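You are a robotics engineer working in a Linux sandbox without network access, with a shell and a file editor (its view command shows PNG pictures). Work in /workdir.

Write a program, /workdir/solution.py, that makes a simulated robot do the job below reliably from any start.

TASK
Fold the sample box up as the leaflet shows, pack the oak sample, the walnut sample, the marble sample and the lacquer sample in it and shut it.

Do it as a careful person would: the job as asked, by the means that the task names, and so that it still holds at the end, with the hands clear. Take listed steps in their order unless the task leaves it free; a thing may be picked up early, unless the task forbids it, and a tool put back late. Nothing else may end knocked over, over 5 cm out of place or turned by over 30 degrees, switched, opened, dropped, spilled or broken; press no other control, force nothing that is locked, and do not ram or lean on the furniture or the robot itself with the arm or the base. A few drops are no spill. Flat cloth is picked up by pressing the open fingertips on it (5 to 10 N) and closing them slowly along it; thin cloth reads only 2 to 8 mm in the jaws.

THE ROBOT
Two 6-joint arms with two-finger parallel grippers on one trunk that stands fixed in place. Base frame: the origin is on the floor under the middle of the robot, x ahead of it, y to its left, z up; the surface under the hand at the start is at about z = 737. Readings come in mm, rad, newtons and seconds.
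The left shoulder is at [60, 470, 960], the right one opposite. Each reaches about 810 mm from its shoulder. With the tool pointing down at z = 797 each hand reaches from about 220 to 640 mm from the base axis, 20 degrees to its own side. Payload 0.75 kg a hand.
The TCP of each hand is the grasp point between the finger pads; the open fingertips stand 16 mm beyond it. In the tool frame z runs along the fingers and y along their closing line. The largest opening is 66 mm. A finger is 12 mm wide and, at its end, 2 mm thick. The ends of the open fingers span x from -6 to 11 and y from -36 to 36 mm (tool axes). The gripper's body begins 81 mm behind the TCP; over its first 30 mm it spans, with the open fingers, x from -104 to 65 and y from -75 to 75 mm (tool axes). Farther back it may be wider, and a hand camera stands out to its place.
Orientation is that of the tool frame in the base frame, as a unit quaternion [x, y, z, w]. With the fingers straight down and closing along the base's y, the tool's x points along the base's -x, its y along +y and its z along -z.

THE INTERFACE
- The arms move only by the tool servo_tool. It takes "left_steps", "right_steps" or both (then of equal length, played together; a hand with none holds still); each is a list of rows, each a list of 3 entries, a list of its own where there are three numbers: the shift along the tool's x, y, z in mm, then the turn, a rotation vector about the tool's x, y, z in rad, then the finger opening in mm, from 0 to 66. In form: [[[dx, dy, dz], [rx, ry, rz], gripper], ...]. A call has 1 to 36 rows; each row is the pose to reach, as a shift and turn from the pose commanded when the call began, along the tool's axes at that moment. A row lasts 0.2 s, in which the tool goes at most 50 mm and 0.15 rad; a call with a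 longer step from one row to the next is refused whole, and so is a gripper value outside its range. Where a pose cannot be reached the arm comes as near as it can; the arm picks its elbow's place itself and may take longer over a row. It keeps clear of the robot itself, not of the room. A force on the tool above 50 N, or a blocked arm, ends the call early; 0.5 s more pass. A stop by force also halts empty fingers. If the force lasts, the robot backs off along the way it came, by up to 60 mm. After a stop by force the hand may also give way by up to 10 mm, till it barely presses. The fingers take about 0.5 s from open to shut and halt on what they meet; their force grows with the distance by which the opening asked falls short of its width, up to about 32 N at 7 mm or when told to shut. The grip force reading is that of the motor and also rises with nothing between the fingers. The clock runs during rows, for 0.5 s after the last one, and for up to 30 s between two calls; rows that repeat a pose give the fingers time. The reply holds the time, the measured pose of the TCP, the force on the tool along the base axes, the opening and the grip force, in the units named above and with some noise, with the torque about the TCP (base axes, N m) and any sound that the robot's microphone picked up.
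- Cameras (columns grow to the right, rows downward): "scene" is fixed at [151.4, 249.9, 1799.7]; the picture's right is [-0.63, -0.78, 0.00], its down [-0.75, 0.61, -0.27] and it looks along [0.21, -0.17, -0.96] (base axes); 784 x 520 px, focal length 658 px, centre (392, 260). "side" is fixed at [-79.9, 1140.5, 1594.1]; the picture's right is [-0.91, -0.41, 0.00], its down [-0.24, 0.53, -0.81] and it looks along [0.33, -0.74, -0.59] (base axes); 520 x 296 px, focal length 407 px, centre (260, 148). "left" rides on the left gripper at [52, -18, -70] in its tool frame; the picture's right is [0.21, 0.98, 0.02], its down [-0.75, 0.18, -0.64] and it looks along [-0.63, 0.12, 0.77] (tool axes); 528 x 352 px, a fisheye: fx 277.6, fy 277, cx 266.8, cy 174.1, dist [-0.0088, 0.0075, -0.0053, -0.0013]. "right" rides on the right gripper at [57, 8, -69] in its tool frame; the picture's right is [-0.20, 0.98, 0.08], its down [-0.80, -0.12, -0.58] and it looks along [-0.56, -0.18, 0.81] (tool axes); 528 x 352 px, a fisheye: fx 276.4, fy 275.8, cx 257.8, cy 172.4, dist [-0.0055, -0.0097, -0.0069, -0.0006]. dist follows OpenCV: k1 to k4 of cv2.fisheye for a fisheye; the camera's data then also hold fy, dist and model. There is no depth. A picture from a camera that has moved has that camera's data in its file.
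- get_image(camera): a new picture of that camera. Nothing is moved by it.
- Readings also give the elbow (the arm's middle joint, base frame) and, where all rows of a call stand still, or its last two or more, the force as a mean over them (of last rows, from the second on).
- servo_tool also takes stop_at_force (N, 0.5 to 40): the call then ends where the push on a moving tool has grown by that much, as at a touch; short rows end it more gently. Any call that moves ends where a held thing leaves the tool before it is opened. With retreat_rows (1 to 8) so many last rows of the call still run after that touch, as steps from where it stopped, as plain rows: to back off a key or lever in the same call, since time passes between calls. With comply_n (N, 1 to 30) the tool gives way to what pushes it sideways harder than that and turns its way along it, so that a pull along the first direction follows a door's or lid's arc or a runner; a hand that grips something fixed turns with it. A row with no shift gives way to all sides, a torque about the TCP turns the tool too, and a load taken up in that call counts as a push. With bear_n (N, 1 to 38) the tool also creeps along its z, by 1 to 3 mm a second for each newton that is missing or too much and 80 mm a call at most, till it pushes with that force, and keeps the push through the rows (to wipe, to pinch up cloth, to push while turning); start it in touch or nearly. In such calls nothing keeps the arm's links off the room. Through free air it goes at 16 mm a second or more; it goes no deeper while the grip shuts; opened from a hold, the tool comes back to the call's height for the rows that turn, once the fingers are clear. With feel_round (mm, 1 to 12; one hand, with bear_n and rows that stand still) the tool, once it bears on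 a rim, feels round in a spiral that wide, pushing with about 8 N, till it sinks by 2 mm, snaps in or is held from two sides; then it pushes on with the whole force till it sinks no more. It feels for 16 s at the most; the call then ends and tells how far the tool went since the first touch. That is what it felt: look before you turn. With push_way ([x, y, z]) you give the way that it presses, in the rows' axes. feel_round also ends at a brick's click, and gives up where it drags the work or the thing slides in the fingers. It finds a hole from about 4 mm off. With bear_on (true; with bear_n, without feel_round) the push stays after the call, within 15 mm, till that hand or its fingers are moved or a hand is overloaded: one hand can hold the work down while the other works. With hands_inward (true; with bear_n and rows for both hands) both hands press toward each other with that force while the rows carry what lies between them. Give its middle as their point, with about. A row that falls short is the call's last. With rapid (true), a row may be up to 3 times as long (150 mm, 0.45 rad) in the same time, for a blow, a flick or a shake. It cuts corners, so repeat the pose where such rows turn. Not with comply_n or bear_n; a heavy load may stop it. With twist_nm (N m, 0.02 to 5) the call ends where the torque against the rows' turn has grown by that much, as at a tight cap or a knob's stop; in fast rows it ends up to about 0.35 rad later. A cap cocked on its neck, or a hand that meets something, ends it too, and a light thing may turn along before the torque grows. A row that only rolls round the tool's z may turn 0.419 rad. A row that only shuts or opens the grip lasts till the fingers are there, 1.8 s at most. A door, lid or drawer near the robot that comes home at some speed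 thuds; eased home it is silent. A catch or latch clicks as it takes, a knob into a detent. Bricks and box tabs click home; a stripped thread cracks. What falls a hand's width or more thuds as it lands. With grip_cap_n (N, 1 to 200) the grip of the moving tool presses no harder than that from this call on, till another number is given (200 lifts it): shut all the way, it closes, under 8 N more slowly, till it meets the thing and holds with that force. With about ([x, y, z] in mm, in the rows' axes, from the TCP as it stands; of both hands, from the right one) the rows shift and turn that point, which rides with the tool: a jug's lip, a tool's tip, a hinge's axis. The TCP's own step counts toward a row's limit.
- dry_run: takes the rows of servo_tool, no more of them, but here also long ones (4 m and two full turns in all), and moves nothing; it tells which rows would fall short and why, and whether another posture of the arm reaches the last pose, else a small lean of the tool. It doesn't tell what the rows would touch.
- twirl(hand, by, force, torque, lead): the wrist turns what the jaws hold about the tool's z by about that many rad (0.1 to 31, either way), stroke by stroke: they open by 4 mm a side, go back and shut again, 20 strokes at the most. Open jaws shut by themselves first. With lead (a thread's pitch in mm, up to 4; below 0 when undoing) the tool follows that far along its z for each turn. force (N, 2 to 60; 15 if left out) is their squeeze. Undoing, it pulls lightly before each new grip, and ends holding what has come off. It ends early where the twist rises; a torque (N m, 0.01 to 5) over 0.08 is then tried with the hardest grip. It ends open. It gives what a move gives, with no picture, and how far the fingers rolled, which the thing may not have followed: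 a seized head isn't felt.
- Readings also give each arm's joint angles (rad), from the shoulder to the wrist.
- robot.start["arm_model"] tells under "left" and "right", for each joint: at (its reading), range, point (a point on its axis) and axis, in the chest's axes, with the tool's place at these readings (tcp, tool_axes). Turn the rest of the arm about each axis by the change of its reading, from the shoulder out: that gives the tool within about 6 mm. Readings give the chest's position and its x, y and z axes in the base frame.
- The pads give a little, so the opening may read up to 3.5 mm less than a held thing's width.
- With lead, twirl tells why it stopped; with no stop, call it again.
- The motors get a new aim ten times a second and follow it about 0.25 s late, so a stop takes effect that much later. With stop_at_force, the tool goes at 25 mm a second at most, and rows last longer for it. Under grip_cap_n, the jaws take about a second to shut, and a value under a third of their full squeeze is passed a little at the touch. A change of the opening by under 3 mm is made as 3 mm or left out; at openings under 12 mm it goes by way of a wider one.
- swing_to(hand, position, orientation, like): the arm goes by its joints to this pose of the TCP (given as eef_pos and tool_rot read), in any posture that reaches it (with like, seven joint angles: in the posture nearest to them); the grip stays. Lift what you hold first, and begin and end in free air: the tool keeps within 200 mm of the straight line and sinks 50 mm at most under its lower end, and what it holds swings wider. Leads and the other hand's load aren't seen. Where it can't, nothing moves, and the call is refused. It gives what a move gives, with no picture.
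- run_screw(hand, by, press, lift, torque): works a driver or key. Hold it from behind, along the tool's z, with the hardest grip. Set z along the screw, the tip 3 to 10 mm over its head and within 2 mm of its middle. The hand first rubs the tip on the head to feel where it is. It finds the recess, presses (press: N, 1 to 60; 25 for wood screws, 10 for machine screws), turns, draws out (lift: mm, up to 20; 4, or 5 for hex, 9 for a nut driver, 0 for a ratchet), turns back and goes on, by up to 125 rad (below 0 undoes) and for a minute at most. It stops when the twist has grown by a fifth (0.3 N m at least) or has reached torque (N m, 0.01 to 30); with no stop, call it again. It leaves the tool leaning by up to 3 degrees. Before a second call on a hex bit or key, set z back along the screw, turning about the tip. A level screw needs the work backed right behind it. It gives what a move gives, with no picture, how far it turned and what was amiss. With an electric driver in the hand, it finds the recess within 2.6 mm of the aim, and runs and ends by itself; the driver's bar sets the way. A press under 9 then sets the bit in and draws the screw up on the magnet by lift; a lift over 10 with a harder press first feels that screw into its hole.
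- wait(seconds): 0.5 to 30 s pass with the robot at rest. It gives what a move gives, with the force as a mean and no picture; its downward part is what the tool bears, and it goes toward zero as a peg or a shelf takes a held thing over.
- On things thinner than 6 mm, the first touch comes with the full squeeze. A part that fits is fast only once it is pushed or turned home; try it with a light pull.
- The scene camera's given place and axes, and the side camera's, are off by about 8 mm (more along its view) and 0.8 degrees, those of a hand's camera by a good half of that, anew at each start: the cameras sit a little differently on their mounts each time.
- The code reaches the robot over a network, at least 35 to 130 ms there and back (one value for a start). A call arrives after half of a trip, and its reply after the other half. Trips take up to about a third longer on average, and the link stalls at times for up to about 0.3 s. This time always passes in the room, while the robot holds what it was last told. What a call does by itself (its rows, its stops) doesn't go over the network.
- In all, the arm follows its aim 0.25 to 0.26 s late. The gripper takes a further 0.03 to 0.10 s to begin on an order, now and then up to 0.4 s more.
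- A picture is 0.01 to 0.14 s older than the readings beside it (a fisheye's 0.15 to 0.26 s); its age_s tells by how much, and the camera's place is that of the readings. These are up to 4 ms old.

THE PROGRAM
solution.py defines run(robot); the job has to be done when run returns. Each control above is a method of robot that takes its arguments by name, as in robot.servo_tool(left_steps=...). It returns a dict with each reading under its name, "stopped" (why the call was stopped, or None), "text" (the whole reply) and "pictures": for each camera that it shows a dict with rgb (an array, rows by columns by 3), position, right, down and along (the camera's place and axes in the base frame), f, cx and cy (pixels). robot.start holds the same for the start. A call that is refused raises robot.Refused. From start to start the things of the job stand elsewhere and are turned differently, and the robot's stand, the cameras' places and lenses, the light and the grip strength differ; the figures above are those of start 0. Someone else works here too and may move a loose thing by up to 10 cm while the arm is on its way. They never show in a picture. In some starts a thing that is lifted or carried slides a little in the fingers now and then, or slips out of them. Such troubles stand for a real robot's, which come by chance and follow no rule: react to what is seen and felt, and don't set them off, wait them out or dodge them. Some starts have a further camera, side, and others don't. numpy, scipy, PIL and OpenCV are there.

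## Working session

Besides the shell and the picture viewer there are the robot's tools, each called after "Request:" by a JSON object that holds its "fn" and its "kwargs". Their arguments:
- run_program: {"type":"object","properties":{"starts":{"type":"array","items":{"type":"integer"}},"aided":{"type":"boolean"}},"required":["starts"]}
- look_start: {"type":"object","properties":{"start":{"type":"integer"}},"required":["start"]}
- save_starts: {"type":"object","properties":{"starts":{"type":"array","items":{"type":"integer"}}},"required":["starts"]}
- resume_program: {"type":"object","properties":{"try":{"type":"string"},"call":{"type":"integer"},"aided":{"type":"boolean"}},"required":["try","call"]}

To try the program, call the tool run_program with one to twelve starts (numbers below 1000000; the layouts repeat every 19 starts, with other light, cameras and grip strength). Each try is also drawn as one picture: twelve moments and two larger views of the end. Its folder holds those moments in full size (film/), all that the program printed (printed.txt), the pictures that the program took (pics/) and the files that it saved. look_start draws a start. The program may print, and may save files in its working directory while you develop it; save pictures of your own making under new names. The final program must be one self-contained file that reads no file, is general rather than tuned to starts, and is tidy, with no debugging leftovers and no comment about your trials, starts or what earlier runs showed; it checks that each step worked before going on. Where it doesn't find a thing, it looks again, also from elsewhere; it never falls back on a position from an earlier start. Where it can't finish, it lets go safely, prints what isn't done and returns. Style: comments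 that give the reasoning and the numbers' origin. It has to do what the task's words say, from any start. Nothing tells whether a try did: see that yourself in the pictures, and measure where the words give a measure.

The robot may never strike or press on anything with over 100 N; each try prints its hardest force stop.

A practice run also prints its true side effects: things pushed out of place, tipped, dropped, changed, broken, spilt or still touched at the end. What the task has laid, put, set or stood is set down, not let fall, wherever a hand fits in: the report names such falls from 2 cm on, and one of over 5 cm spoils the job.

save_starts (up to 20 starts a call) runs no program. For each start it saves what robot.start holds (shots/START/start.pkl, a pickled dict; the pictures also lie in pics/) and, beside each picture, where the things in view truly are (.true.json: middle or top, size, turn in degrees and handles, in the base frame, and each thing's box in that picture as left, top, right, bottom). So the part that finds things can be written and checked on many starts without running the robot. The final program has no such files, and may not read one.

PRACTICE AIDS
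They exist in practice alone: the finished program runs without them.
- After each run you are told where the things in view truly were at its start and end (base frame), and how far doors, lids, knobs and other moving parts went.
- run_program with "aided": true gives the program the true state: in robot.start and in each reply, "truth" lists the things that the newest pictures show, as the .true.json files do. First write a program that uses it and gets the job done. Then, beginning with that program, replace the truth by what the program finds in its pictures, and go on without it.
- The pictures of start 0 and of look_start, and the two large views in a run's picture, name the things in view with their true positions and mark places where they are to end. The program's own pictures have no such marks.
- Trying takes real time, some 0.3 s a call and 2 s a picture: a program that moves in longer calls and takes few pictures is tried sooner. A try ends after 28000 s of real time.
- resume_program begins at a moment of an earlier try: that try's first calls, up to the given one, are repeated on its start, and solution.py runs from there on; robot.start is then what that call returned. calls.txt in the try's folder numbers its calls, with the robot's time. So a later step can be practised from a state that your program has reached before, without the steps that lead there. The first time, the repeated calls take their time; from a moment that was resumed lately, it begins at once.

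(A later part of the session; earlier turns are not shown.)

```bash
cd /workdir && cat dev/lib2.py; for f in 13 14 15 16 17 18 19 20 21 22 23 24; do echo "## e$f"; cat dev/e$f.py; done
```

```text
import time, pickle
import numpy as np, cv2
from scipy.spatial.transform import Rotation as Rot
np.set_printoptions(suppress=True,linewidth=200,precision=3)
rad=np.radians
def unit(v):
    v=np.asarray(v,float); return v/np.linalg.norm(v)
def rotv(v): return Rot.from_rotvec(v).as_matrix()
def rvec(R): return Rot.from_matrix(R).as_rotvec()
def _r(i,a):
    c,s=np.cos(a),np.sin(a); R=np.eye(3); j,k=(i+1)%3,(i+2)%3; R[j,j]=R[k,k]=c; R[k,j]=s; R[j,k]=-s; return R
def Rx(a): return _r(0,rad(a))
def Ry(a): return _r(1,rad(a))
def Rz(a): return _r(2,rad(a))
def cs(a): return np.cos(rad(a)),np.sin(rad(a))
def frame(z,y):
    z=unit(z); y=np.asarray(y,float); y=unit(y-z*(y@z)); return np.column_stack([np.cross(y,z),y,z])
DOWN=frame([0,0,-1],[0,1,0])
J6=[0,1,3,4,5,6]
TIP=np.array([0,0,16.])
L1,L2,L3,BEND=305.85,300.,199.7,0.19595
FL=frame([1,0,0],[0,1,0])
RNG=np.array([[-3.054,3.054],[-1.815,1.2217],[0.035,3.107],[-3.054,3.054],[-1.8326,2.199],[-3.054,3.054]])
KP=np.array([200,300,400,75,100,30.])
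class Arm:
    def __init__(s,start,h):
        s.h=h; sg=-1 if h=='left' else 1; s.sg=np.array([sg,1,1,sg,1,sg]); s.sh=np.array([60,-470*sg,959.8])
        s.off=np.zeros(6); s.shift=np.zeros(3)
        if start is None: return
        s.read(start); s.side=np.zeros(6); s.trim=np.zeros(6)
        s.qd=s.q.copy(); s.qc=s.q+s.lead(s.q,s.side); s.goal=(s.p,s.R); s.grip=min(66,max(0,s.width))
    def calib(s,off,shift):
        s.qd=s.qd-s.off+off; s.q=s.q-s.off+off; s.off=np.array(off); s.shift=np.array(shift); s.goal=s.fk(s.qd); s.p,s.R=s.fk(s.q)
    def read(s,r):
        p=np.array(r[s.h+'_eef_pos'],float); q=np.array(r[s.h+'_joint angles'])[J6]
        s.q=s.ik(p+s.shift,s.fk0(q)[1],q)+s.off; s.p,s.R=s.fk(s.q)
        s.width=r[s.h+'_width']; s.F=np.array(r.get(s.h+'_mean force',r[s.h+'_force']))
    def chain(s,q):
        a=q*s.sg; Z=_r(2,a[0]); F=Z@_r(1,a[1]+a[2]-np.pi/2); G=F@_r(0,a[3]); R=G@_r(1,a[4])@_r(0,a[5])@FL
        el=s.sh+Z@_r(1,a[1]+BEND)[:,2]*L1; w=el+F[:,0]*L2
        return el,w,R,np.array([Z[:,2],Z[:,1],Z[:,1],F[:,0],G[:,1],R[:,2]])*s.sg[:,None]
    def fk0(s,q):
        el,w,R,_=s.chain(q); return w+R[:,2]*L3,R
    def fk(s,q):
        p,R=s.fk0(q); return p+s.shift,R
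    def ik(s,p,R,q):
        w=p-s.shift-R[:,2]*L3-s.sh; r=np.hypot(w[0],w[1]); d=min(np.linalg.norm(w),L1+L2-1e-3)
        up=np.arctan2(r,w[2])-np.arccos((L1**2+d*d-L2**2)/(2*L1*d)); bend=np.pi-np.arccos((L1**2+L2**2-d*d)/(2*L1*L2))
        a0=np.arctan2(w[1],w[0]); M=(_r(2,a0)@_r(1,up+bend-np.pi/2)).T@R@FL.T; best=[]
        for k in(1,-1):
            c=np.array([a0,up-BEND,bend+BEND,np.arctan2(k*M[1,0],-k*M[2,0]),k*np.arccos(np.clip(M[0,0],-1,1)),np.arctan2(k*M[0,1],k*M[0,2])])*s.sg
            best.append(q+(c-q+np.pi)%(2*np.pi)-np.pi)
        return min(best,key=lambda c:abs(c-q).sum())
    def grav(s,q):
        el,w,R,A=s.chain(q); P=np.array([s.sh,s.sh,el,w,w,w]); g=np.zeros(6)
        for m,c,n in [(0.8,0.3*s.sh+0.7*el,1),(0.85,0.3*el+0.7*w,2),(0.9,w+R[:,2]*90,4)]:
            d=c-P; g[:n+1]+=((A[:,1]*d[:,0]-A[:,0]*d[:,1])*9.81*m/1000)[:n+1]
        return g
    force=np.zeros(3); sync=False
    def tau(s,q,F):
        el,w,R,A=s.chain(q); return np.cross(A,w+R[:,2]*(L3+16)-np.array([s.sh,s.sh,el,w,w,w]))@F/1000
    def lead(s,q,side):
        g=s.grav(q)
        return g*[0,-.0028,-.0018,-.0135,-.0026,0]+side*(np.array([.0022,.0077,.0072,.0005,.003,.0007])+abs(g)*[0,.0015,0,0,0,0])
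CAL={(411,119):dict(left=([-0.0008,0.0025,-0.0068,-0.0029,0.0247,0.005],[1.18,-1.6,-0.64]),right=([0.0205,0.0019,0.001,-0.0555,-0.0136,0.0261],[0,0.76,-0.3])),
     (481,190):dict(left=([0.0023,0.004,-0.0054,-0.0093,0.0307,-0.0308],[4.4,-1.26,-0.75]),right=([0.0064,0.0103,-0.0122,-0.0187,0.0157,0.0005],[1.5,0.44,0.06]))}
class Stop(Exception): pass
def run(robot):
    try: main(Bot(robot,STATE))
    except Stop: pass
class Bot:
    n=0
    def __init__(s,robot,state=None):
        s.r=robot; s.last=robot.start; s.f=open('log.txt','w'); s.states={}
        s.A={h:Arm(robot.start,h) for h in('left','right')}
        if state:
            for h in s.A: s.A[h].__dict__.update(state[h])
            s.BR,s.Bp,s.n=state['box']
        else:
            s.setbox()
            for h,c in CAL.get(tuple(s.Bp[:2].astype(int)),{}).items(): s.A[h].calib(*c)
    def save(s):
        import copy
        s.states[s.n]=copy.deepcopy(dict(box=(s.BR,s.Bp,s.n),**{h:a.__dict__ for h,a in s.A.items()})); pickle.dump(s.states,open('states.pkl','wb'))
    def T(s): return {t['name'].replace('sample box ',''):t for t in s.last.get('truth',[])}
    def setbox(s):
        T=s.T(); b=T['sample box']; s.BR=Rz(b['yaw']); s.Bp=np.array(b['centre'][:2]+[b['foot_top_z'][0] if not hasattr(s,'Bp') else s.Bp[2]])
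    def W(s,p,R,g=None,off=(0,0,0)):
        "box-frame pose of the finger tip (plus off in tool axes) -> TCP waypoint"
        R=s.BR@R; return (s.Bp+s.BR@np.array(p,float)-R@(TIP+off),R,g)
    def tip(s,h,off=(0,0,0)):
        a=s.A[h]; return s.BR.T@(a.p+a.R@(TIP+off)-s.Bp)
    def log(s,*a): print(*a,file=s.f,flush=True)
    def ang(s):
        ab=lambda n:''.join(w[0] for w in n.split()).upper()
        return {ab(n):t['now'] for n,t in s.T().items() if 'now' in t}
    def state(s,tag,h=None,off=(0,0,0)):
        b=s.T().get('sample box'); f=lambda v,n=0:','.join(f'{x:.{n}f}' for x in v)
        ang=' '.join(f"{n}={v:.0f}" for n,v in sorted(s.ang().items()) if abs(v)>0.5)
        hs=' '.join(f"{k[0]}[{f(s.tip(k,off),1)}] F[{f(s.BR.T@s.A[k].F)}] w{s.A[k].width:.0f}" for k in ([h] if h else s.A))
        s.log(tag,f'#{s.n}',hs,'box',f(s.BR.T@(np.array(b['centre'])-s.Bp)),f"y{b['yaw']:.0f} t{b['tilt']}",ang)
    def pic(s,*cams):
        for c in cams: s.last=r=s.r.get_image(camera=c); s.n+=1
        s.save(); return r['pictures'][c]
    def wait(s,t):
        s.last=s.r.wait(seconds=t); s.n+=1
        for a in s.A.values(): a.read(s.last)
        s.save()
    def resync(s,h):
        a=s.A[h]
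        if a.sync: return
        e=a.p-a.goal[0]; a.trim[:]=0; a.qc=a.qd-a.off+a.lead(a.qd,a.side); p,R=a.fk0(a.qc)
        s.last=dict(s.last,**s.r.swing_to(hand=h,position=p.tolist(),orientation=Rot.from_matrix(R).as_quat().tolist(),like=np.insert(a.qc,2,0).tolist())); s.n+=1
        a.read(s.last); a.sync=True; s.log('sync',h,e,a.p-a.goal[0]); s.save()
    def interp(s,a,wps,step,astep):
        p,R=a.goal; g=a.grip; out=[]
        for w in wps:
            p1=p if w[0] is None else np.array(w[0],float); R1=R if w[1] is None else w[1]; g1=g if len(w)<3 or w[2] is None else w[2]
            rv=rvec(R.T@R1); n=max(1,int(np.ceil(max(np.linalg.norm(p1-p)/step,np.linalg.norm(rv)/astep))))
            for i in range(1,n+1): out.append((p+(p1-p)*i/n,R@rotv(rv*i/n),g1))
            p,R,g=p1,R1,g1
        return out
    def margin(s,h,wps,q=None):
        "worst joint-limit margin, least |q5| along the waypoints (from the first one on)"
        a=s.A[h]; best=None
        for seed in([q] if q is not None else [np.array([.8,.8,1,0,1,0]),np.array([.8,.8,1,0,-1,0])]):
            q_=a.ik(wps[0][0],wps[0][1],seed); m=9; s5=9; g=a.goal; a.goal=wps[0][:2]
            rows=s.interp(a,wps,10,.05); a.goal=g; q0=q_
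            for p,R,_ in rows:
                q_=a.ik(p,R,q_); m=min(m,(q_-RNG[:,0]).min(),(RNG[:,1]-q_).min(),9 if np.linalg.norm(a.fk(q_)[0]-p)<.5 else -1); s5=min(s5,abs(q_[4]))
            if best is None or m>best[0]: best=(round(m,2),round(s5,2),q0)
        return best
    def go(s,left=None,right=None,step=25,astep=0.10,hold=0,free=True,fix=0,**kw):
        P={h:s.interp(s.A[h],w,step,astep) for h,w in(('left',left),('right',right)) if w}
        n=max(len(v) for v in P.values())+hold; C={}
        for h,v in P.items():
            v+=[v[-1]]*(n-len(v)); a=s.A[h]; fr=free and not a.force.any(); ref=a.q.copy() if fr else a.qd.copy(); C[h]=[(a.qc,a.grip)]
            for p,R,g in v:
                a.qd=a.ik(p,R,a.qd); d=a.qd-ref; m=abs(d)>0.0015
                a.side[m]=np.sign(d[m]); ref[m]=a.qd[m]; qq=a.qd-a.off
                if (qq<RNG[:,0]+.03).any() or (qq>RNG[:,1]-.03).any() or np.linalg.norm(a.fk(a.qd)[0]-p)>1: s.log('UNREACHABLE',h,p,qq); raise Stop
                C[h].append((qq+a.lead(a.qd,a.side)+a.trim+a.tau(a.qd,a.force)/KP,g))
            a.goal=(p,R); a.grip=g
        todo=[{h:c[i] for h,c in C.items()} for i in range(1,n+1)]
        while todo:
            rows=[]; prev={h:s.A[h].qc for h in P}
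            for t in todo:
                k=1
                for h in P:
                    (p0,R0),(p1,R1)=s.A[h].fk0(prev[h]),s.A[h].fk0(t[h][0])
                    k=max(k,np.linalg.norm(p1-p0)/(42 if free else 12),np.linalg.norm(rvec(R0.T@R1))/.13,abs(t[h][0]-prev[h]).max()/.16)
                k=int(np.ceil(k-1e-3))
                rows+=[{h:(prev[h]+(t[h][0]-prev[h])*j/k,t[h][1]) for h in P} for j in range(1,k+1)]; prev={h:t[h][0] for h in P}
            args={}
            for h in P:
                a=s.A[h]; p0,R0=a.fk0(a.qc); args[h+'_steps']=[]
                for t in rows[:36]:
                    a.qc,g=t[h]; p,R=a.fk0(a.qc); args[h+'_steps'].append([(R0.T@(p-p0)).tolist(),rvec(R0.T@R).tolist(),float(g)])
            s.last=s.r.servo_tool(**args,**kw); s.n+=1; todo=rows[36:]
            for a in s.A.values(): a.read(s.last)
            for l in s.last['text'].split('\n'):
                if not l.startswith(('t:','left_','right_','chest','left joints','right joints')): s.log('!!',s.n,l)
            if 'held thing left' in s.last['text']:
                import re
                todo=rows[int(re.search(r'in row (\d+)',s.last['text']).group(1))-1:] if 'in row' in s.last['text'] else rows[-1:]
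                for h in P: a=s.A[h]; a.qc=a.q-a.off+a.lead(a.q,0*a.side); a.sync=False
            elif s.last['stopped'] or 'out of reach' in s.last['text']: raise Stop
        for h in P:
            a=s.A[h]
            if free and not a.force.any(): a.trim+=np.clip(a.qd-a.q,-.01,.01)*0.7
        s.save()
        for k in range(fix):
            bad={h:[(None,None)] for h in P if np.linalg.norm(s.A[h].p-s.A[h].goal[0])>1.2}
            if not bad: break
            s.go(**bad)
        return True
STATE=None
## e13
def main(b):
    a=b.A['left']; b.go(left=[(a.goal[0]+[0,0,60],None),b.W([0,150,130],Rz(-60)@DOWN,66)]); b.setbox()
    hold(b,'right',(-25,-65),want=-25)
    arc(b,'left',(91.5,0),0,48,175,along=(20,40))
    b.pic('scene','left')
## e14
def main(b):
    a=b.A['left']; b.setbox(); h='left'
    sig=71
    # loose pinch on the back right ear, turned about its crease
    S=Ry(90-sig); H=np.array([91.5,83,1.5])
    def P(phi,z,g,flip):
        Q=S@Rz(phi); return b.W(H+Q@[0,36,z],Rz(phi)@frame([0,0,-1],[flip,0,0]),g)
    mk=lambda flip:[P(p,34,8,flip) for p in range(0,171,34)]
    (flip,),q=best(b,h,mk,[(1,),(-1,)],now(b,'right'))
    travel(b,h,P(0,60,30,flip),q,z=70); b.go(left=[P(0,32,30,flip)],fix=1); b.go(left=[P(0,32,10,flip)],hold=3,grip_cap_n=200); b.state('in',h)
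    for p in(45,90,120,140,155,170):
        b.go(left=[P(p-15,32,10,flip),P(p,32,10,flip)],free=False,step=5); b.state(f'e{p}',h)
    b.go(left=[P(x,32,10,flip) for x in(150,120,90,75)]+[P(75,32,30,flip),P(75,70,30,flip)]); b.state('free',h)
    p=lambda r,z:finger(b,[r,10,z],0,20,0,1)
    travel(b,h,p(115,34),a.ik(*p(115,34)[:2],np.array([.5,.9,1.2,.4,1,-1.2])),z=70)
    b.go(left=[p(87,37),p(75,33),p(65,25),p(60,15)],free=False,step=5); b.state('s',h,[0,33,0])
    for F in(8,16,24):
        a.force=np.array([0,0,-F]); b.go(left=[p(60,15)],free=False); b.state(f's{F}',h,[0,33,0])
## e15
def main(b):
    a=b.A['left']; b.setbox(); h='left'
    p=lambda t,r=39:finger(b,[91.5+r*cs(t)[0]+1.5*cs(t)[1],30,1.5+r*cs(t)[1]-1.5*cs(t)[0]],0,15,0,1)
    b.go(left=[p(55,60),p(55)],fix=1)
    b.go(left=[p(80),p(100),p(120)],free=False,step=5); b.state('s',h,[0,33,0])
    for t,F in((130,4),(140,8),(150,12),(155,18),(160,24),(160,30)):
        a.force=b.BR@np.array([-F*cs(t)[1]*.7,0,F*cs(t)[0]]); b.go(left=[p(t)],free=False); b.state(f's{t} {F}',h,[0,33,0])
    a.force=np.zeros(3); b.go(left=[p(t) for t in(150,130,110,90,70,60)],free=False); b.state('free',h)
    b.wait(20); b.state('free',h)
## e16
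def main(b):
    b.go(right=[([420,-200,950],DOWN,66)])
    lift(b,'left',(-91.5,0),180,48)
    lift(b,'left',(91.5,0),0,48)
    b.go(left=[b.W([0,150,130],Rz(-60)@DOWN,66)])
    hold(b,'right',(0,-60),want=-30,w=50)
    arc(b,'left',(91.5,0),0,48,137,along=(20,40,60))
    arc(b,'left',(-91.5,0),180,48,137,along=(-20,-40,-60))
    ear(b,'left',1,1,72); ear(b,'left',-1,1,72)
    release(b,'right',80); b.go(right=[b.W([0,-220,130],b.BR.T@b.A['right'].goal[1],66)])
    hold(b,'right',(0,-170),want=-35)
    ear(b,'left',1,-1,72); ear(b,'left',-1,-1,72)
    release(b,'right',80); b.go(left=[b.W([0,150,130],Rz(-60)@DOWN,66)]); b.pic('left')
## e17
def main(b):
    b.go(right=[([380,-230,900],DOWN,66)]); b.last=dict(b.last,truth=b.r.get_image(camera='right')['truth']+b.last['truth']); b.n+=1
    pick(b,'right','lacquer'); a=b.A['right']; p=a.goal[0]+[0,-90,0]
    b.go(right=[(p,None),(p-[0,0,36],None)]); b.go(right=[(None,None,66)],hold=3); b.go(right=[(p+[0,0,60],None)])
    drag(b,'left',(0,35),(0,-80,0),-6)
    hold(b,'left',(0,60),want=35,w=56)
    front_lift(b,'right')
    front_up(b,'right')
    roll(b,'right')
## e18
def main(b):
    t=b.T()['sample box']; t['centre']=[402,38,733]; t['yaw']=1; b.setbox()
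    hold(b,'left',(0,60),want=35,w=56)
    front_lift(b,'right')
    front_up(b,'right')
    roll(b,'right')
## e19
def main(b):
    if hasattr(b.r,'Refused'):
        pick(b,'right','lacquer'); a=b.A['right']; p=a.goal[0]+[0,-90,0]
        b.go(right=[(p,None),(p-[0,0,36],None)]); b.go(right=[(None,None,66)],hold=3); b.go(right=[(p+[0,0,100],None)])
        drag(b,'left',(0,35),(-22,-65,0),-6)
    else:
        t=b.T()['sample box']; t['centre']=[389,54,733]; t['yaw']=1; b.setbox(); b.go(right=[([330,-250,900],DOWN,66)])
    lift(b,'left',(-91.5,20),180,48)
    lift(b,'left',(91.5,65),0,48)
    b.go(left=[b.W([0,150,130],Rz(-60)@DOWN,66)])
    hold(b,'right',(0,-30),az=90,want=0,w=66,F=18)
    arc(b,'left',(91.5,0),0,48,163,along=(40,60,70),Fend=30,pause=1)
    arc(b,'left',(-91.5,0),180,48,168,along=(-40,-60,-70),Fend=30)
    ear(b,'left',1,1,88); ear(b,'left',-1,1,88)
    release(b,'right',80); b.go(right=[b.W([0,-220,130],b.BR.T@b.A['right'].goal[1],66)])
    hold(b,'left',(0,140),want=10)
    ear(b,'right',1,-1,88); ear(b,'right',-1,-1,88)
    release(b,'left',80); b.go(right=[b.W([0,-220,130],b.BR.T@b.A['right'].goal[1],66)]); b.pic('left')
## e20
def main(b):
    release(b,'right',80); b.go(right=[b.W([0,-220,130],b.BR.T@b.A['right'].goal[1],66)])
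    if hasattr(b.r,'Refused'):
        drag(b,'left',(0,35),(60,0,0),0)
    else:
        t=b.T()['sample box']; t['centre']=[424,56,733]; t['yaw']=1; b.setbox()
    b.go(left=[b.W([0,150,130],Rz(-60)@DOWN,66)])
    hold(b,'right',(10,-55),want=-35,w=56,F=18)
    arc(b,'left',(-91.5,0),180,48,155,along=(-20,-40),Fend=24,pause=(3,7,20))
    ear(b,'left',1,1,88); ear(b,'left',-1,1,88)
    release(b,'right',80); b.go(right=[b.W([0,-220,130],b.BR.T@b.A['right'].goal[1],66)])
    hold(b,'left',(0,140),want=10)
    ear(b,'right',1,-1,88); ear(b,'right',-1,-1,88)
    release(b,'left',80); b.go(right=[b.W([0,-220,130],b.BR.T@b.A['right'].goal[1],66)]); b.pic('left')
    hold(b,'left',(0,30),want=25,w=56,flips=(-1,))
    front_lift(b,'right')
    front_up(b,'right')
    roll(b,'right')
## e21
def main(b):
    ear(b,'left',1,1,87,phi0=-27); ear(b,'left',-1,1,83,phi0=-14)
    release(b,'right',80); b.go(right=[b.W([0,-220,130],b.BR.T@b.A['right'].goal[1],66)])
    if hasattr(b.r,'Refused'): drag(b,'left',(0,140),(-35,-10,0),0)
    else:
        t=b.T()['sample box']; t['centre']=[392,42,733]; t['yaw']=1; b.setbox()
    hold(b,'left',(0,140),want=10)
    ear(b,'right',1,-1,87,phi0=-29); ear(b,'right',-1,-1,83,phi0=-14)
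    release(b,'left',80); b.go(right=[b.W([0,-220,130],b.BR.T@b.A['right'].goal[1],66)]); b.pic('left')
    if min(b.ang().get(n,90) for n in('LFE','RFE'))<60 and hasattr(b.r,'Refused'): return
    hold(b,'left',(0,30),want=25,w=50,flips=(-1,))
    front_lift(b,'right')
    front_up(b,'right')
    roll(b,'right')
## e22
def main(b):
    a=b.A['left']; rec=[]
    P=[b.W(p,grip_R(az,l,0,1),66) for p,az,l in(([0,0,120],90,10),([100,200,100],60,0),([-60,250,150],90,-10),([80,20,80],120,20),([0,100,200],90,0),([0,0,120],90,10))]
    def tour(tag):
        for w in P:
            a.trim[:]=0; b.go(left=[w]); b.log(tag,(a.p-a.goal[0]).round(1),(a.q-a.qd)*1000); rec.append((tag,a.qc.copy(),a.q-a.off,a.side.copy()))
    tour('start')
    p,R=a.fk0(a.qc); p=p+[0,30,30]
    r=b.r.swing_to(hand='left',position=p.tolist(),orientation=Rot.from_matrix(R).as_quat().tolist()); b.log(r['text']); b.log(p,Rot.from_matrix(R).as_quat())
    a.read(r); a.qc=a.ik(p+a.shift,R,a.qc); a.qd=a.q.copy(); a.goal=(a.p,a.R)
    tour('swing')
    r=b.r.servo_tool(left_steps=[[[0,5*i,0],[0,0,0],66] for i in range(1,12)],stop_at_force=.5); b.log(r['text'])
    a.read(r); a.qc=a.q-a.off
    r=b.r.wait(seconds=1); b.log(r['left_eef_pos'],r['right_eef_pos']); a.read(r); a.qd=a.q.copy(); a.goal=(a.p,a.R)
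    tour('stop')
    pickle.dump(rec,open('rec.pkl','wb'))
## e23
def main(b):
    h='right'; a=b.A[h]; a.force=np.zeros(3); b.setbox()
    b.go(right=[(a.p+[-10,-60,1],None)],free=False,step=8); b.state('moved',h)
    a=b.A[h]; b.setbox(); p0,R0=a.p.copy(),a.R.copy(); c=b.Bp+b.BR@[0,-88,49]; a.force=np.array([0,0,-14.])
    for t in(6,12,16,20,24,28):
        S=b.BR@Rx(-t)@b.BR.T; b.go(**{h:[(c+S@(p0-c),S@R0,0)]},free=False,astep=.05,hold=1); b.state(f'rock {t}',h)
    b.pic('left','right','scene')
    a.force=np.zeros(3); b.go(**{h:[(None,None,30),(p0,R0,30)]},free=False,hold=3); b.state('open',h); release(b,h,70); b.state('free',h)
    b.pic('left','right')
## e24
def main(b):
    lid_in(b,'left')
```

```bash
cd /workdir && ls; ls tmp | head -80; ls runs/049*/pics runs/051_start1/pics; cat dev/sheet.py dev/last.sh
```

```text
dev
pics
runs
shots
solution.py
src
start0
tmp
cal.pkl
cal.py
cal2.py
cal3.py
d1.py
d2.py
fr.py
g.py
geo.py
leaf0.png
log.txt
m1.py
rect.py
s.png
sheet_a.png
sheet_b.png
sheet_c.png
summ.py
t1.py
t2.py
t3.py
tables.pkl
top.py
runs/049_start4/pics:
384_scene.json
384_scene.png
393_right.json
393_right.png
394_left.json
394_left.png
395_scene.json
395_scene.png

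runs/051_start1/pics:
000_left.json
000_left.png
000_right.json
000_right.png
000_scene.json
000_scene.png
000_side.json
000_side.png
006_left.json
006_left.png
009_left.json
009_left.png
011_left.json
011_left.png
014_left.json
014_left.png
016_left.json
016_left.png
019_left.json
019_left.png
023_right.json
023_right.png
025_right.json
025_right.png
028_right.json
028_right.png
030_right.json
030_right.png
033_right.json
033_right.png
036_scene.json
036_scene.png
import sys
from PIL import Image, ImageDraw
out=sys.argv[1]; cols=int(sys.argv[2]); w=int(sys.argv[3]); fs=sys.argv[4:]
h=w*2//3
W=Image.new('RGB',(w*cols,h*((len(fs)+cols-1)//cols)))
for k,f in enumerate(fs):
    crop=None
    if '@' in f: f,c=f.split('@'); crop=tuple(map(int,c.split(',')))
    im=Image.open(f).convert('RGB')
    if crop: im=im.crop(crop)
    s=min(w/im.width,h/im.height); im=im.resize((int(im.width*s),int(im.height*s)),Image.LANCZOS)
    ImageDraw.Draw(im).text((3,3),f.split('/')[-1][:-4],fill=(255,255,0))
    W.paste(im,((k%cols)*w,(k//cols)*h))
W.save(out)
ls -d /workdir/runs/*|tail -1
```

View /workdir/tmp/leaf0.png

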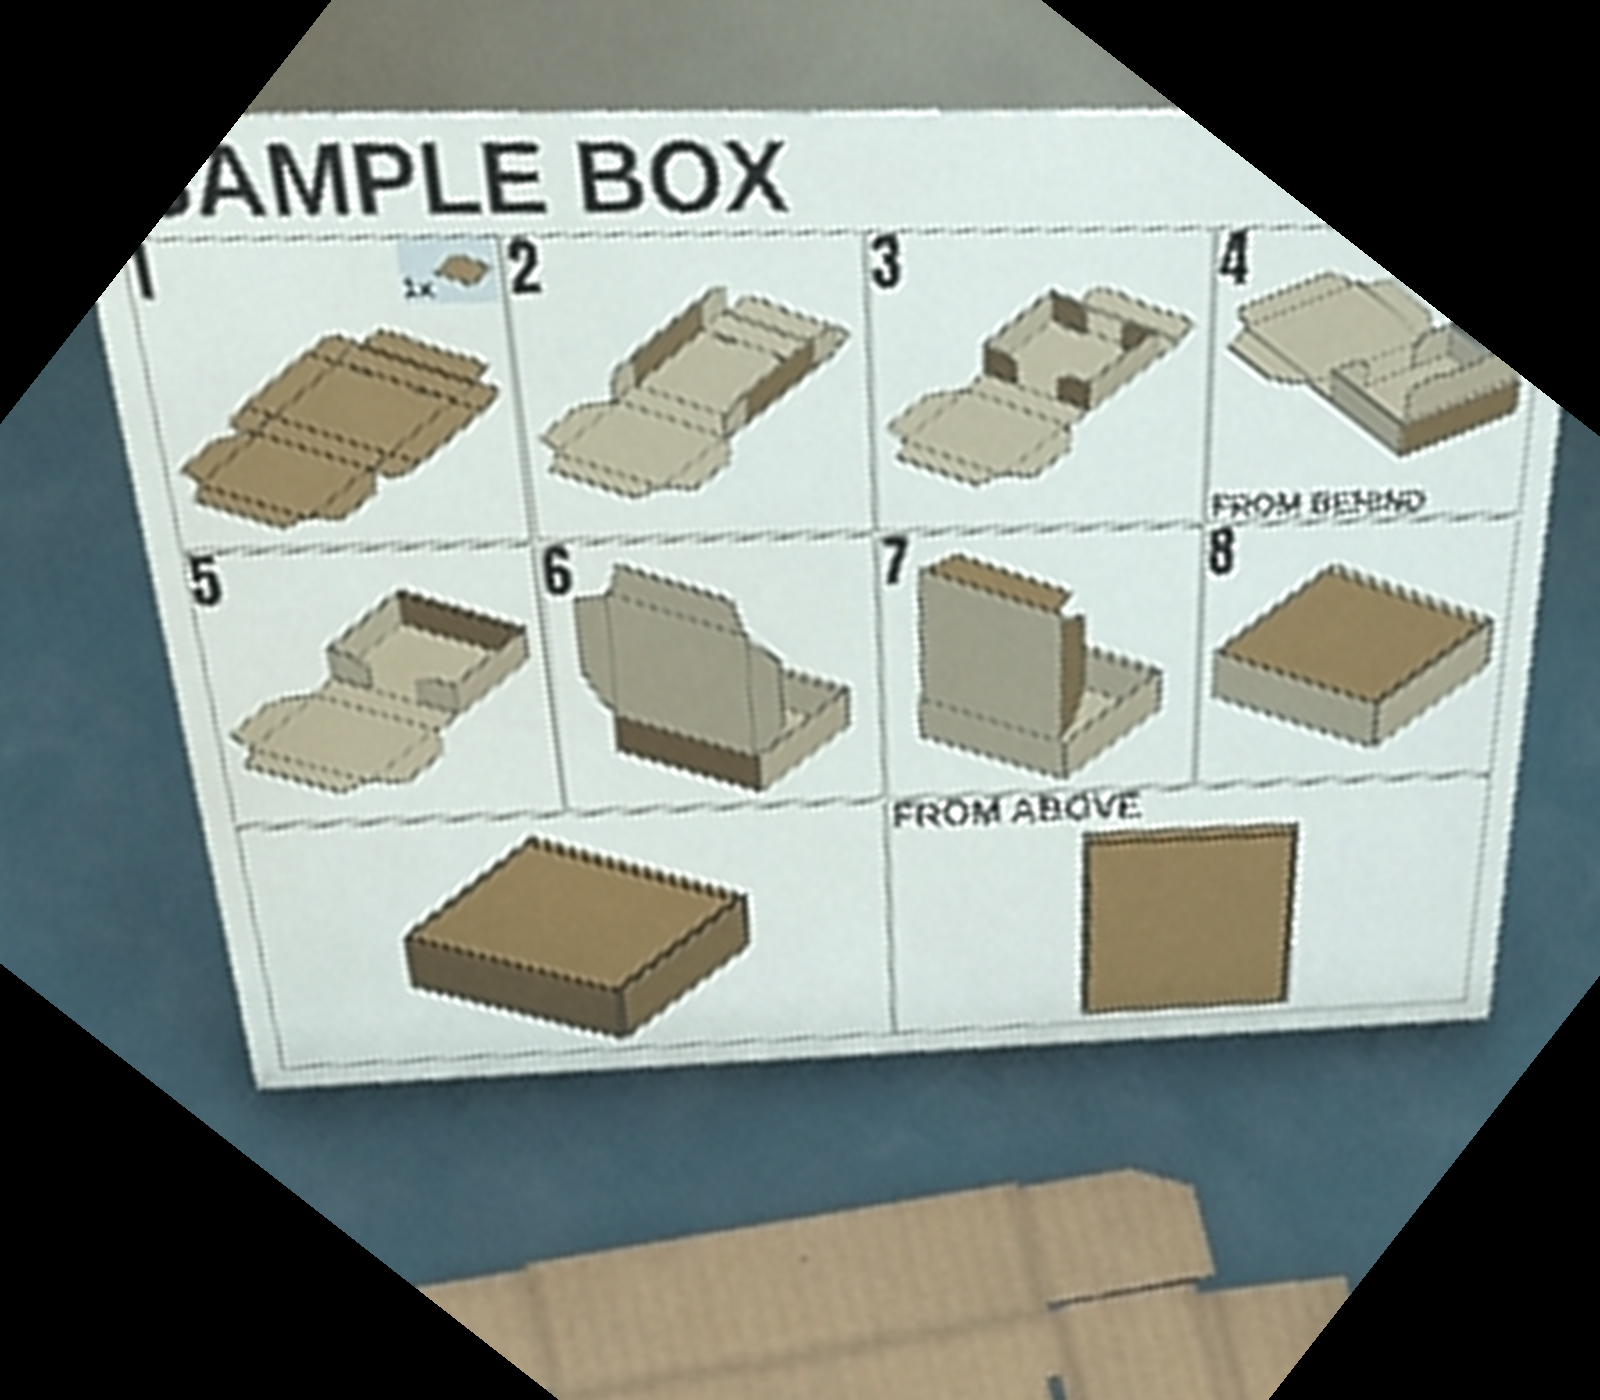

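View /workdir/start0/pics/000_scene.png

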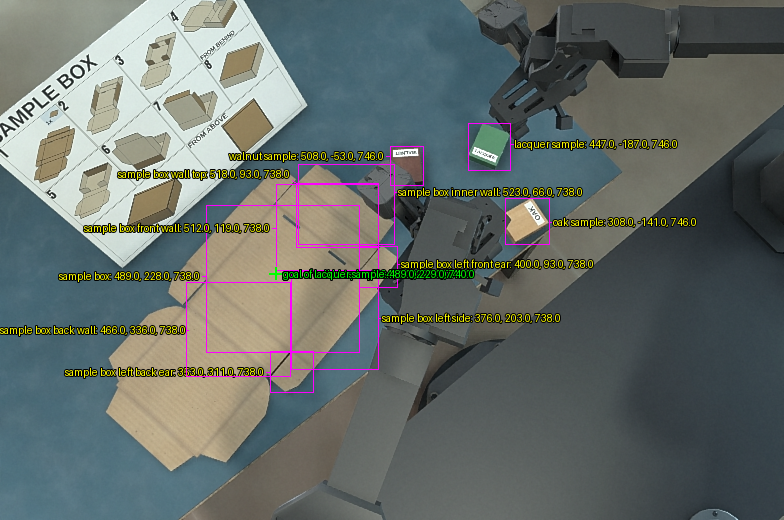

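```bash
cd /workdir; nproc; free -g
```

```text
2
               total        used        free      shared  buff/cache   available
Mem:               3           0           3           0           0           3
Swap:              0           0           0
```

```bash
cd /workdir && for r in 046 047 048 049; do echo "== $r"; tail -n 9 runs/${r}_start4/log.txt | cut -c1-230; done; python3 dev/sheet.py tmp/s.png 3 520 runs/049_start4/pics/393_right.png runs/049_start4/pics/394_left.png runs/049_start4/pics/395_scene.png runs/041_start4/pics/*.png
```

```text
== 046
to 171 #321 l[0.5,-45.5,98.5] F[-13,23,19] w66 box 2,-1,5 y0 t2 BW=91 FW=91 IW=92 L=68 LF=96 LLW=89 LS=89 RLW=87 RS=89 WT=89
to 174 #322 l[3.1,-52.6,100.8] F[-16,30,22] w66 box 4,-2,10 y-1 t6 BW=91 FW=91 IW=90 L=68 LF=98 LLW=89 LS=89 RLW=87 RS=89 WT=91
alone #324 l[-1.7,-53.1,74.5] F[-0,1,4] w66 box 0,-7,2 y-1 t0 BW=90 FW=89 IW=89 L=80 LF=65 LLW=89 LS=89 RLW=88 RS=89 WT=90
to 177 #325 l[-0.9,-55.2,65.7] F[-10,14,4] w66 box 1,-7,2 y0 t0 BW=90 FW=89 IW=89 L=83 LF=59 LLW=89 LS=89 RLW=88 RS=89 WT=90
to 180 #326 l[0.3,-57.9,61.4] F[-9,14,6] w66 box 2,-9,2 y0 t0 BW=91 FW=89 IW=89 L=85 LF=48 LLW=89 LS=89 RLW=88 RS=89 WT=90
press5 #327 l[0.4,-58.3,58.2] F[-6,9,7] w66 box 2,-9,2 y0 t0 BW=90 FW=89 IW=89 L=86 LF=36 LLW=89 LS=89 RLW=88 RS=89 WT=90
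press10 #328 l[0.2,-56.9,55.0] F[-2,3,9] w66 box 2,-9,2 y0 t0 BW=89 FW=89 IW=89 L=89 LF=16 LLW=89 LS=89 RLW=88 RS=89 WT=90
press20 #329 l[-0.9,-54.0,45.7] F[0,-0,13] w66 box 1,-7,2 y0 t0 BW=87 FW=89 IW=89 L=94 LF=-59 LLW=88 LS=90 RLW=88 RS=90 WT=90
free #332 l[-2.7,-56.7,114.7] F[1,-1,-6] w66 box 0,-19,2 y-1 t0 BW=84 FW=89 IW=89 L=69 LF=-8 LLW=88 LS=90 RLW=88 RS=90 WT=90
== 047
tuck -88 #328 l[-0.3,-50.8,79.2] F[-7,11,2] w66 r[0.9,-84.6,59.3] F[-6,-7,5] w66 box 2,-3,2 y0 t0 BW=90 FW=89 IW=92 L=77 LF=103 LLW=89 LS=89 RLW=87 RS=89 WT=87
tuck -84 #329 l[-0.3,-50.8,79.2] F[-7,12,4] w66 r[1.6,-80.6,58.8] F[-7,-7,3] w66 box 2,-2,2 y-1 t0 BW=90 FW=89 IW=92 L=78 LF=111 LLW=89 LS=89 RLW=87 RS=89 WT=87
tuck -80 #330 l[-0.3,-50.7,79.1] F[-8,13,2] w66 r[1.9,-77.2,58.9] F[-8,-7,3] w66 box 2,-1,2 y-1 t0 BW=90 FW=89 IW=92 L=78 LF=120 LLW=89 LS=89 RLW=87 RS=89 WT=87
to 177 #332 l[-0.1,-56.8,64.1] F[-10,12,4] w66 box 2,-5,2 y-1 t0 BW=90 FW=89 IW=92 L=84 LF=95 LLW=89 LS=89 RLW=88 RS=89 WT=87
to 180 #333 l[-0.1,-57.8,58.6] F[-5,8,4] w66 box 2,-5,2 y-1 t0 BW=90 FW=89 IW=92 L=86 LF=94 LLW=89 LS=89 RLW=88 RS=89 WT=87
press5 #334 l[-0.7,-57.0,53.0] F[-1,2,3] w66 box 1,-4,2 y-1 t0 BW=90 FW=89 IW=92 L=88 LF=94 LLW=89 LS=89 RLW=88 RS=89 WT=87
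press10 #335 l[-2.2,-53.7,46.4] F[1,-1,4] w66 box 0,-1,2 y-1 t0 BW=90 FW=89 IW=92 L=91 LF=94 LLW=89 LS=89 RLW=88 RS=90 WT=87
press20 #336 l[-2.5,-52.7,44.3] F[-2,3,13] w66 box -1,0,2 y-1 t0 BW=90 FW=89 IW=92 L=92 LF=94 LLW=89 LS=89 RLW=88 RS=90 WT=87
free #339 l[-1.7,-56.7,114.3] F[1,-1,-6] w66 box 0,-16,2 y0 t0 BW=84 FW=89 IW=92 L=70 LF=93 LS=89 RLW=88 RS=90 WT=87
== 048
146 #313 l[6.5,68.2,59.6] F[-9,18,11] w52 box 2,-2,2 y-1 t0 BW=91 FW=91 IW=92 L=47 LBE=95 LF=60 LFE=90 RBE=95 RFE=90 WT=87
158 #316 l[1.7,60.0,57.4] F[-5,5,5] w52 r[0.3,-123.8,57.9] F[-0,-0,-7] w66 box -1,-11,2 y0 t0 BW=90 FW=89 IW=92 L=56 LBE=90 LF=60 LFE=90 RBE=93 RFE=90 WT=87
tuck -105 #318 l[1.8,60.0,57.3] F[-3,5,5] w52 r[0.3,-99.7,58.0] F[-8,-6,2] w66 box -1,-11,2 y0 t0 BW=90 FW=89 IW=92 L=56 LBE=90 LF=60 LFE=90 RBE=93 RFE=90 WT=87
tuck -95 #319 l[1.9,59.9,57.4] F[-5,8,9] w52 r[0.8,-92.0,57.0] F[-8,-8,1] w66 box -2,-11,2 y0 t0 BW=90 FW=89 IW=92 L=56 LBE=90 LF=67 LFE=90 RBE=93 RFE=90 WT=87
tuck -87 #320 l[1.9,59.9,57.4] F[-5,8,9] w52 r[0.5,-85.5,56.6] F[-9,-9,1] w66 box -1,-11,2 y0 t0 BW=90 FW=89 IW=92 L=56 LBE=90 LF=79 LFE=90 RBE=93 RFE=90 WT=87
down 163 #321 l[3.1,59.7,59.4] F[-6,11,9] w52 r[0.2,-85.3,56.5] F[-7,-8,2] w66 box -1,-12,2 y0 t0 BW=91 FW=89 IW=92 L=56 LBE=90 LF=81 LFE=90 RBE=93 RFE=90 WT=87
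down 168 #322 l[4.2,58.6,61.4] F[-9,13,14] w52 r[0.2,-85.4,56.3] F[-6,-8,1] w66 box 0,-14,2 y-1 t0 BW=91 FW=89 IW=92 L=55 LBE=90 LF=85 LFE=90 RBE=93 RFE=90 WT=87
down 173 #323 l[5.7,57.0,63.5] F[-10,15,16] w52 r[0.4,-86.2,55.4] F[-5,-8,0] w66 box 1,-17,2 y-1 t0 BW=91 FW=89 IW=92 L=55 LBE=92 LF=88 LFE=90 RBE=93 RFE=90 WT=87
push #324 l[5.8,57.1,63.6] F[-8,13,18] w52 r[0.4,-86.4,55.0] F[-5,-8,0] w66 box 1,-17,2 y-1 t0 BW=91 FW=89 IW=92 L=55 LBE=92 LF=88 LFE=90 RBE=93 RFE=90 WT=87
== 049
down 164 #322 l[4.7,-49.7,101.6] F[-8,15,8] w66 r[-0.0,-78.7,48.0] F[-2,-5,-7] w0 box 4,-6,2 y-1 t0 BW=89 FW=89 IW=92 L=70 LF=96 LLW=89 LS=89 RLW=87 RS=89 WT=87
down 168 #323 l[5.1,-54.3,102.4] F[-7,13,13] w66 r[0.3,-79.2,47.8] F[-1,-6,-9] w0 box 4,-9,2 y0 t0 BW=90 FW=89 IW=92 L=68 LF=103 LLW=89 LS=89 RLW=87 RS=89 WT=87
down 172 #324 l[5.5,-59.8,102.8] F[-8,11,16] w66 r[0.7,-79.9,48.0] F[-1,-5,-11] w0 box 4,-15,2 y0 t0 BW=90 FW=89 IW=92 L=68 LF=111 LLW=89 LS=89 RLW=87 RS=89 WT=87
push #325 l[5.5,-61.1,102.6] F[-2,6,17] w66 r[0.7,-79.9,48.0] F[-1,-4,-11] w0 box 4,-17,2 y0 t0 BW=90 FW=89 IW=92 L=68 LF=113 LLW=89 LS=89 RLW=87 RS=89 WT=87
out #327 l[1.6,-53.9,73.0] F[-3,3,3] w66 r[0.6,-116.8,82.6] F[8,4,-7] w0 box 1,1,2 y0 t0 BW=90 FW=89 IW=92 L=81 LF=96 LLW=89 LS=89 RBE=90 RLW=88 RS=89 WT=87
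press3 #328 l[-0.1,-53.4,50.7] F[-5,8,5] w66 box -1,1,2 y0 t0 BW=88 FW=89 IW=92 L=92 LF=87 LLW=89 LS=89 RBE=90 RLW=88 RS=89 WT=87
press8 #329 l[-0.3,-53.2,45.2] F[1,-0,5] w66 box -1,1,2 y0 t0 BW=88 FW=89 IW=92 L=95 LF=85 LLW=89 LS=90 RBE=90 RLW=88 RS=90 WT=87
free #331 l[-2.8,-55.1,111.9] F[0,-1,-6] w66 box -1,2,2 y0 t0 BW=88 FW=89 IW=92 L=95 LBE=90 LF=85 LLW=89 LS=90 RLW=88 RS=90 WT=87
later #333 l[-2.7,-55.2,112.3] F[1,-2,-6] w66 box -1,2,2 y0 t0 BW=88 FW=89 IW=92 L=95 LBE=90 LF=85 LLW=89 LS=90 RLW=88 RS=90 WT=87
```

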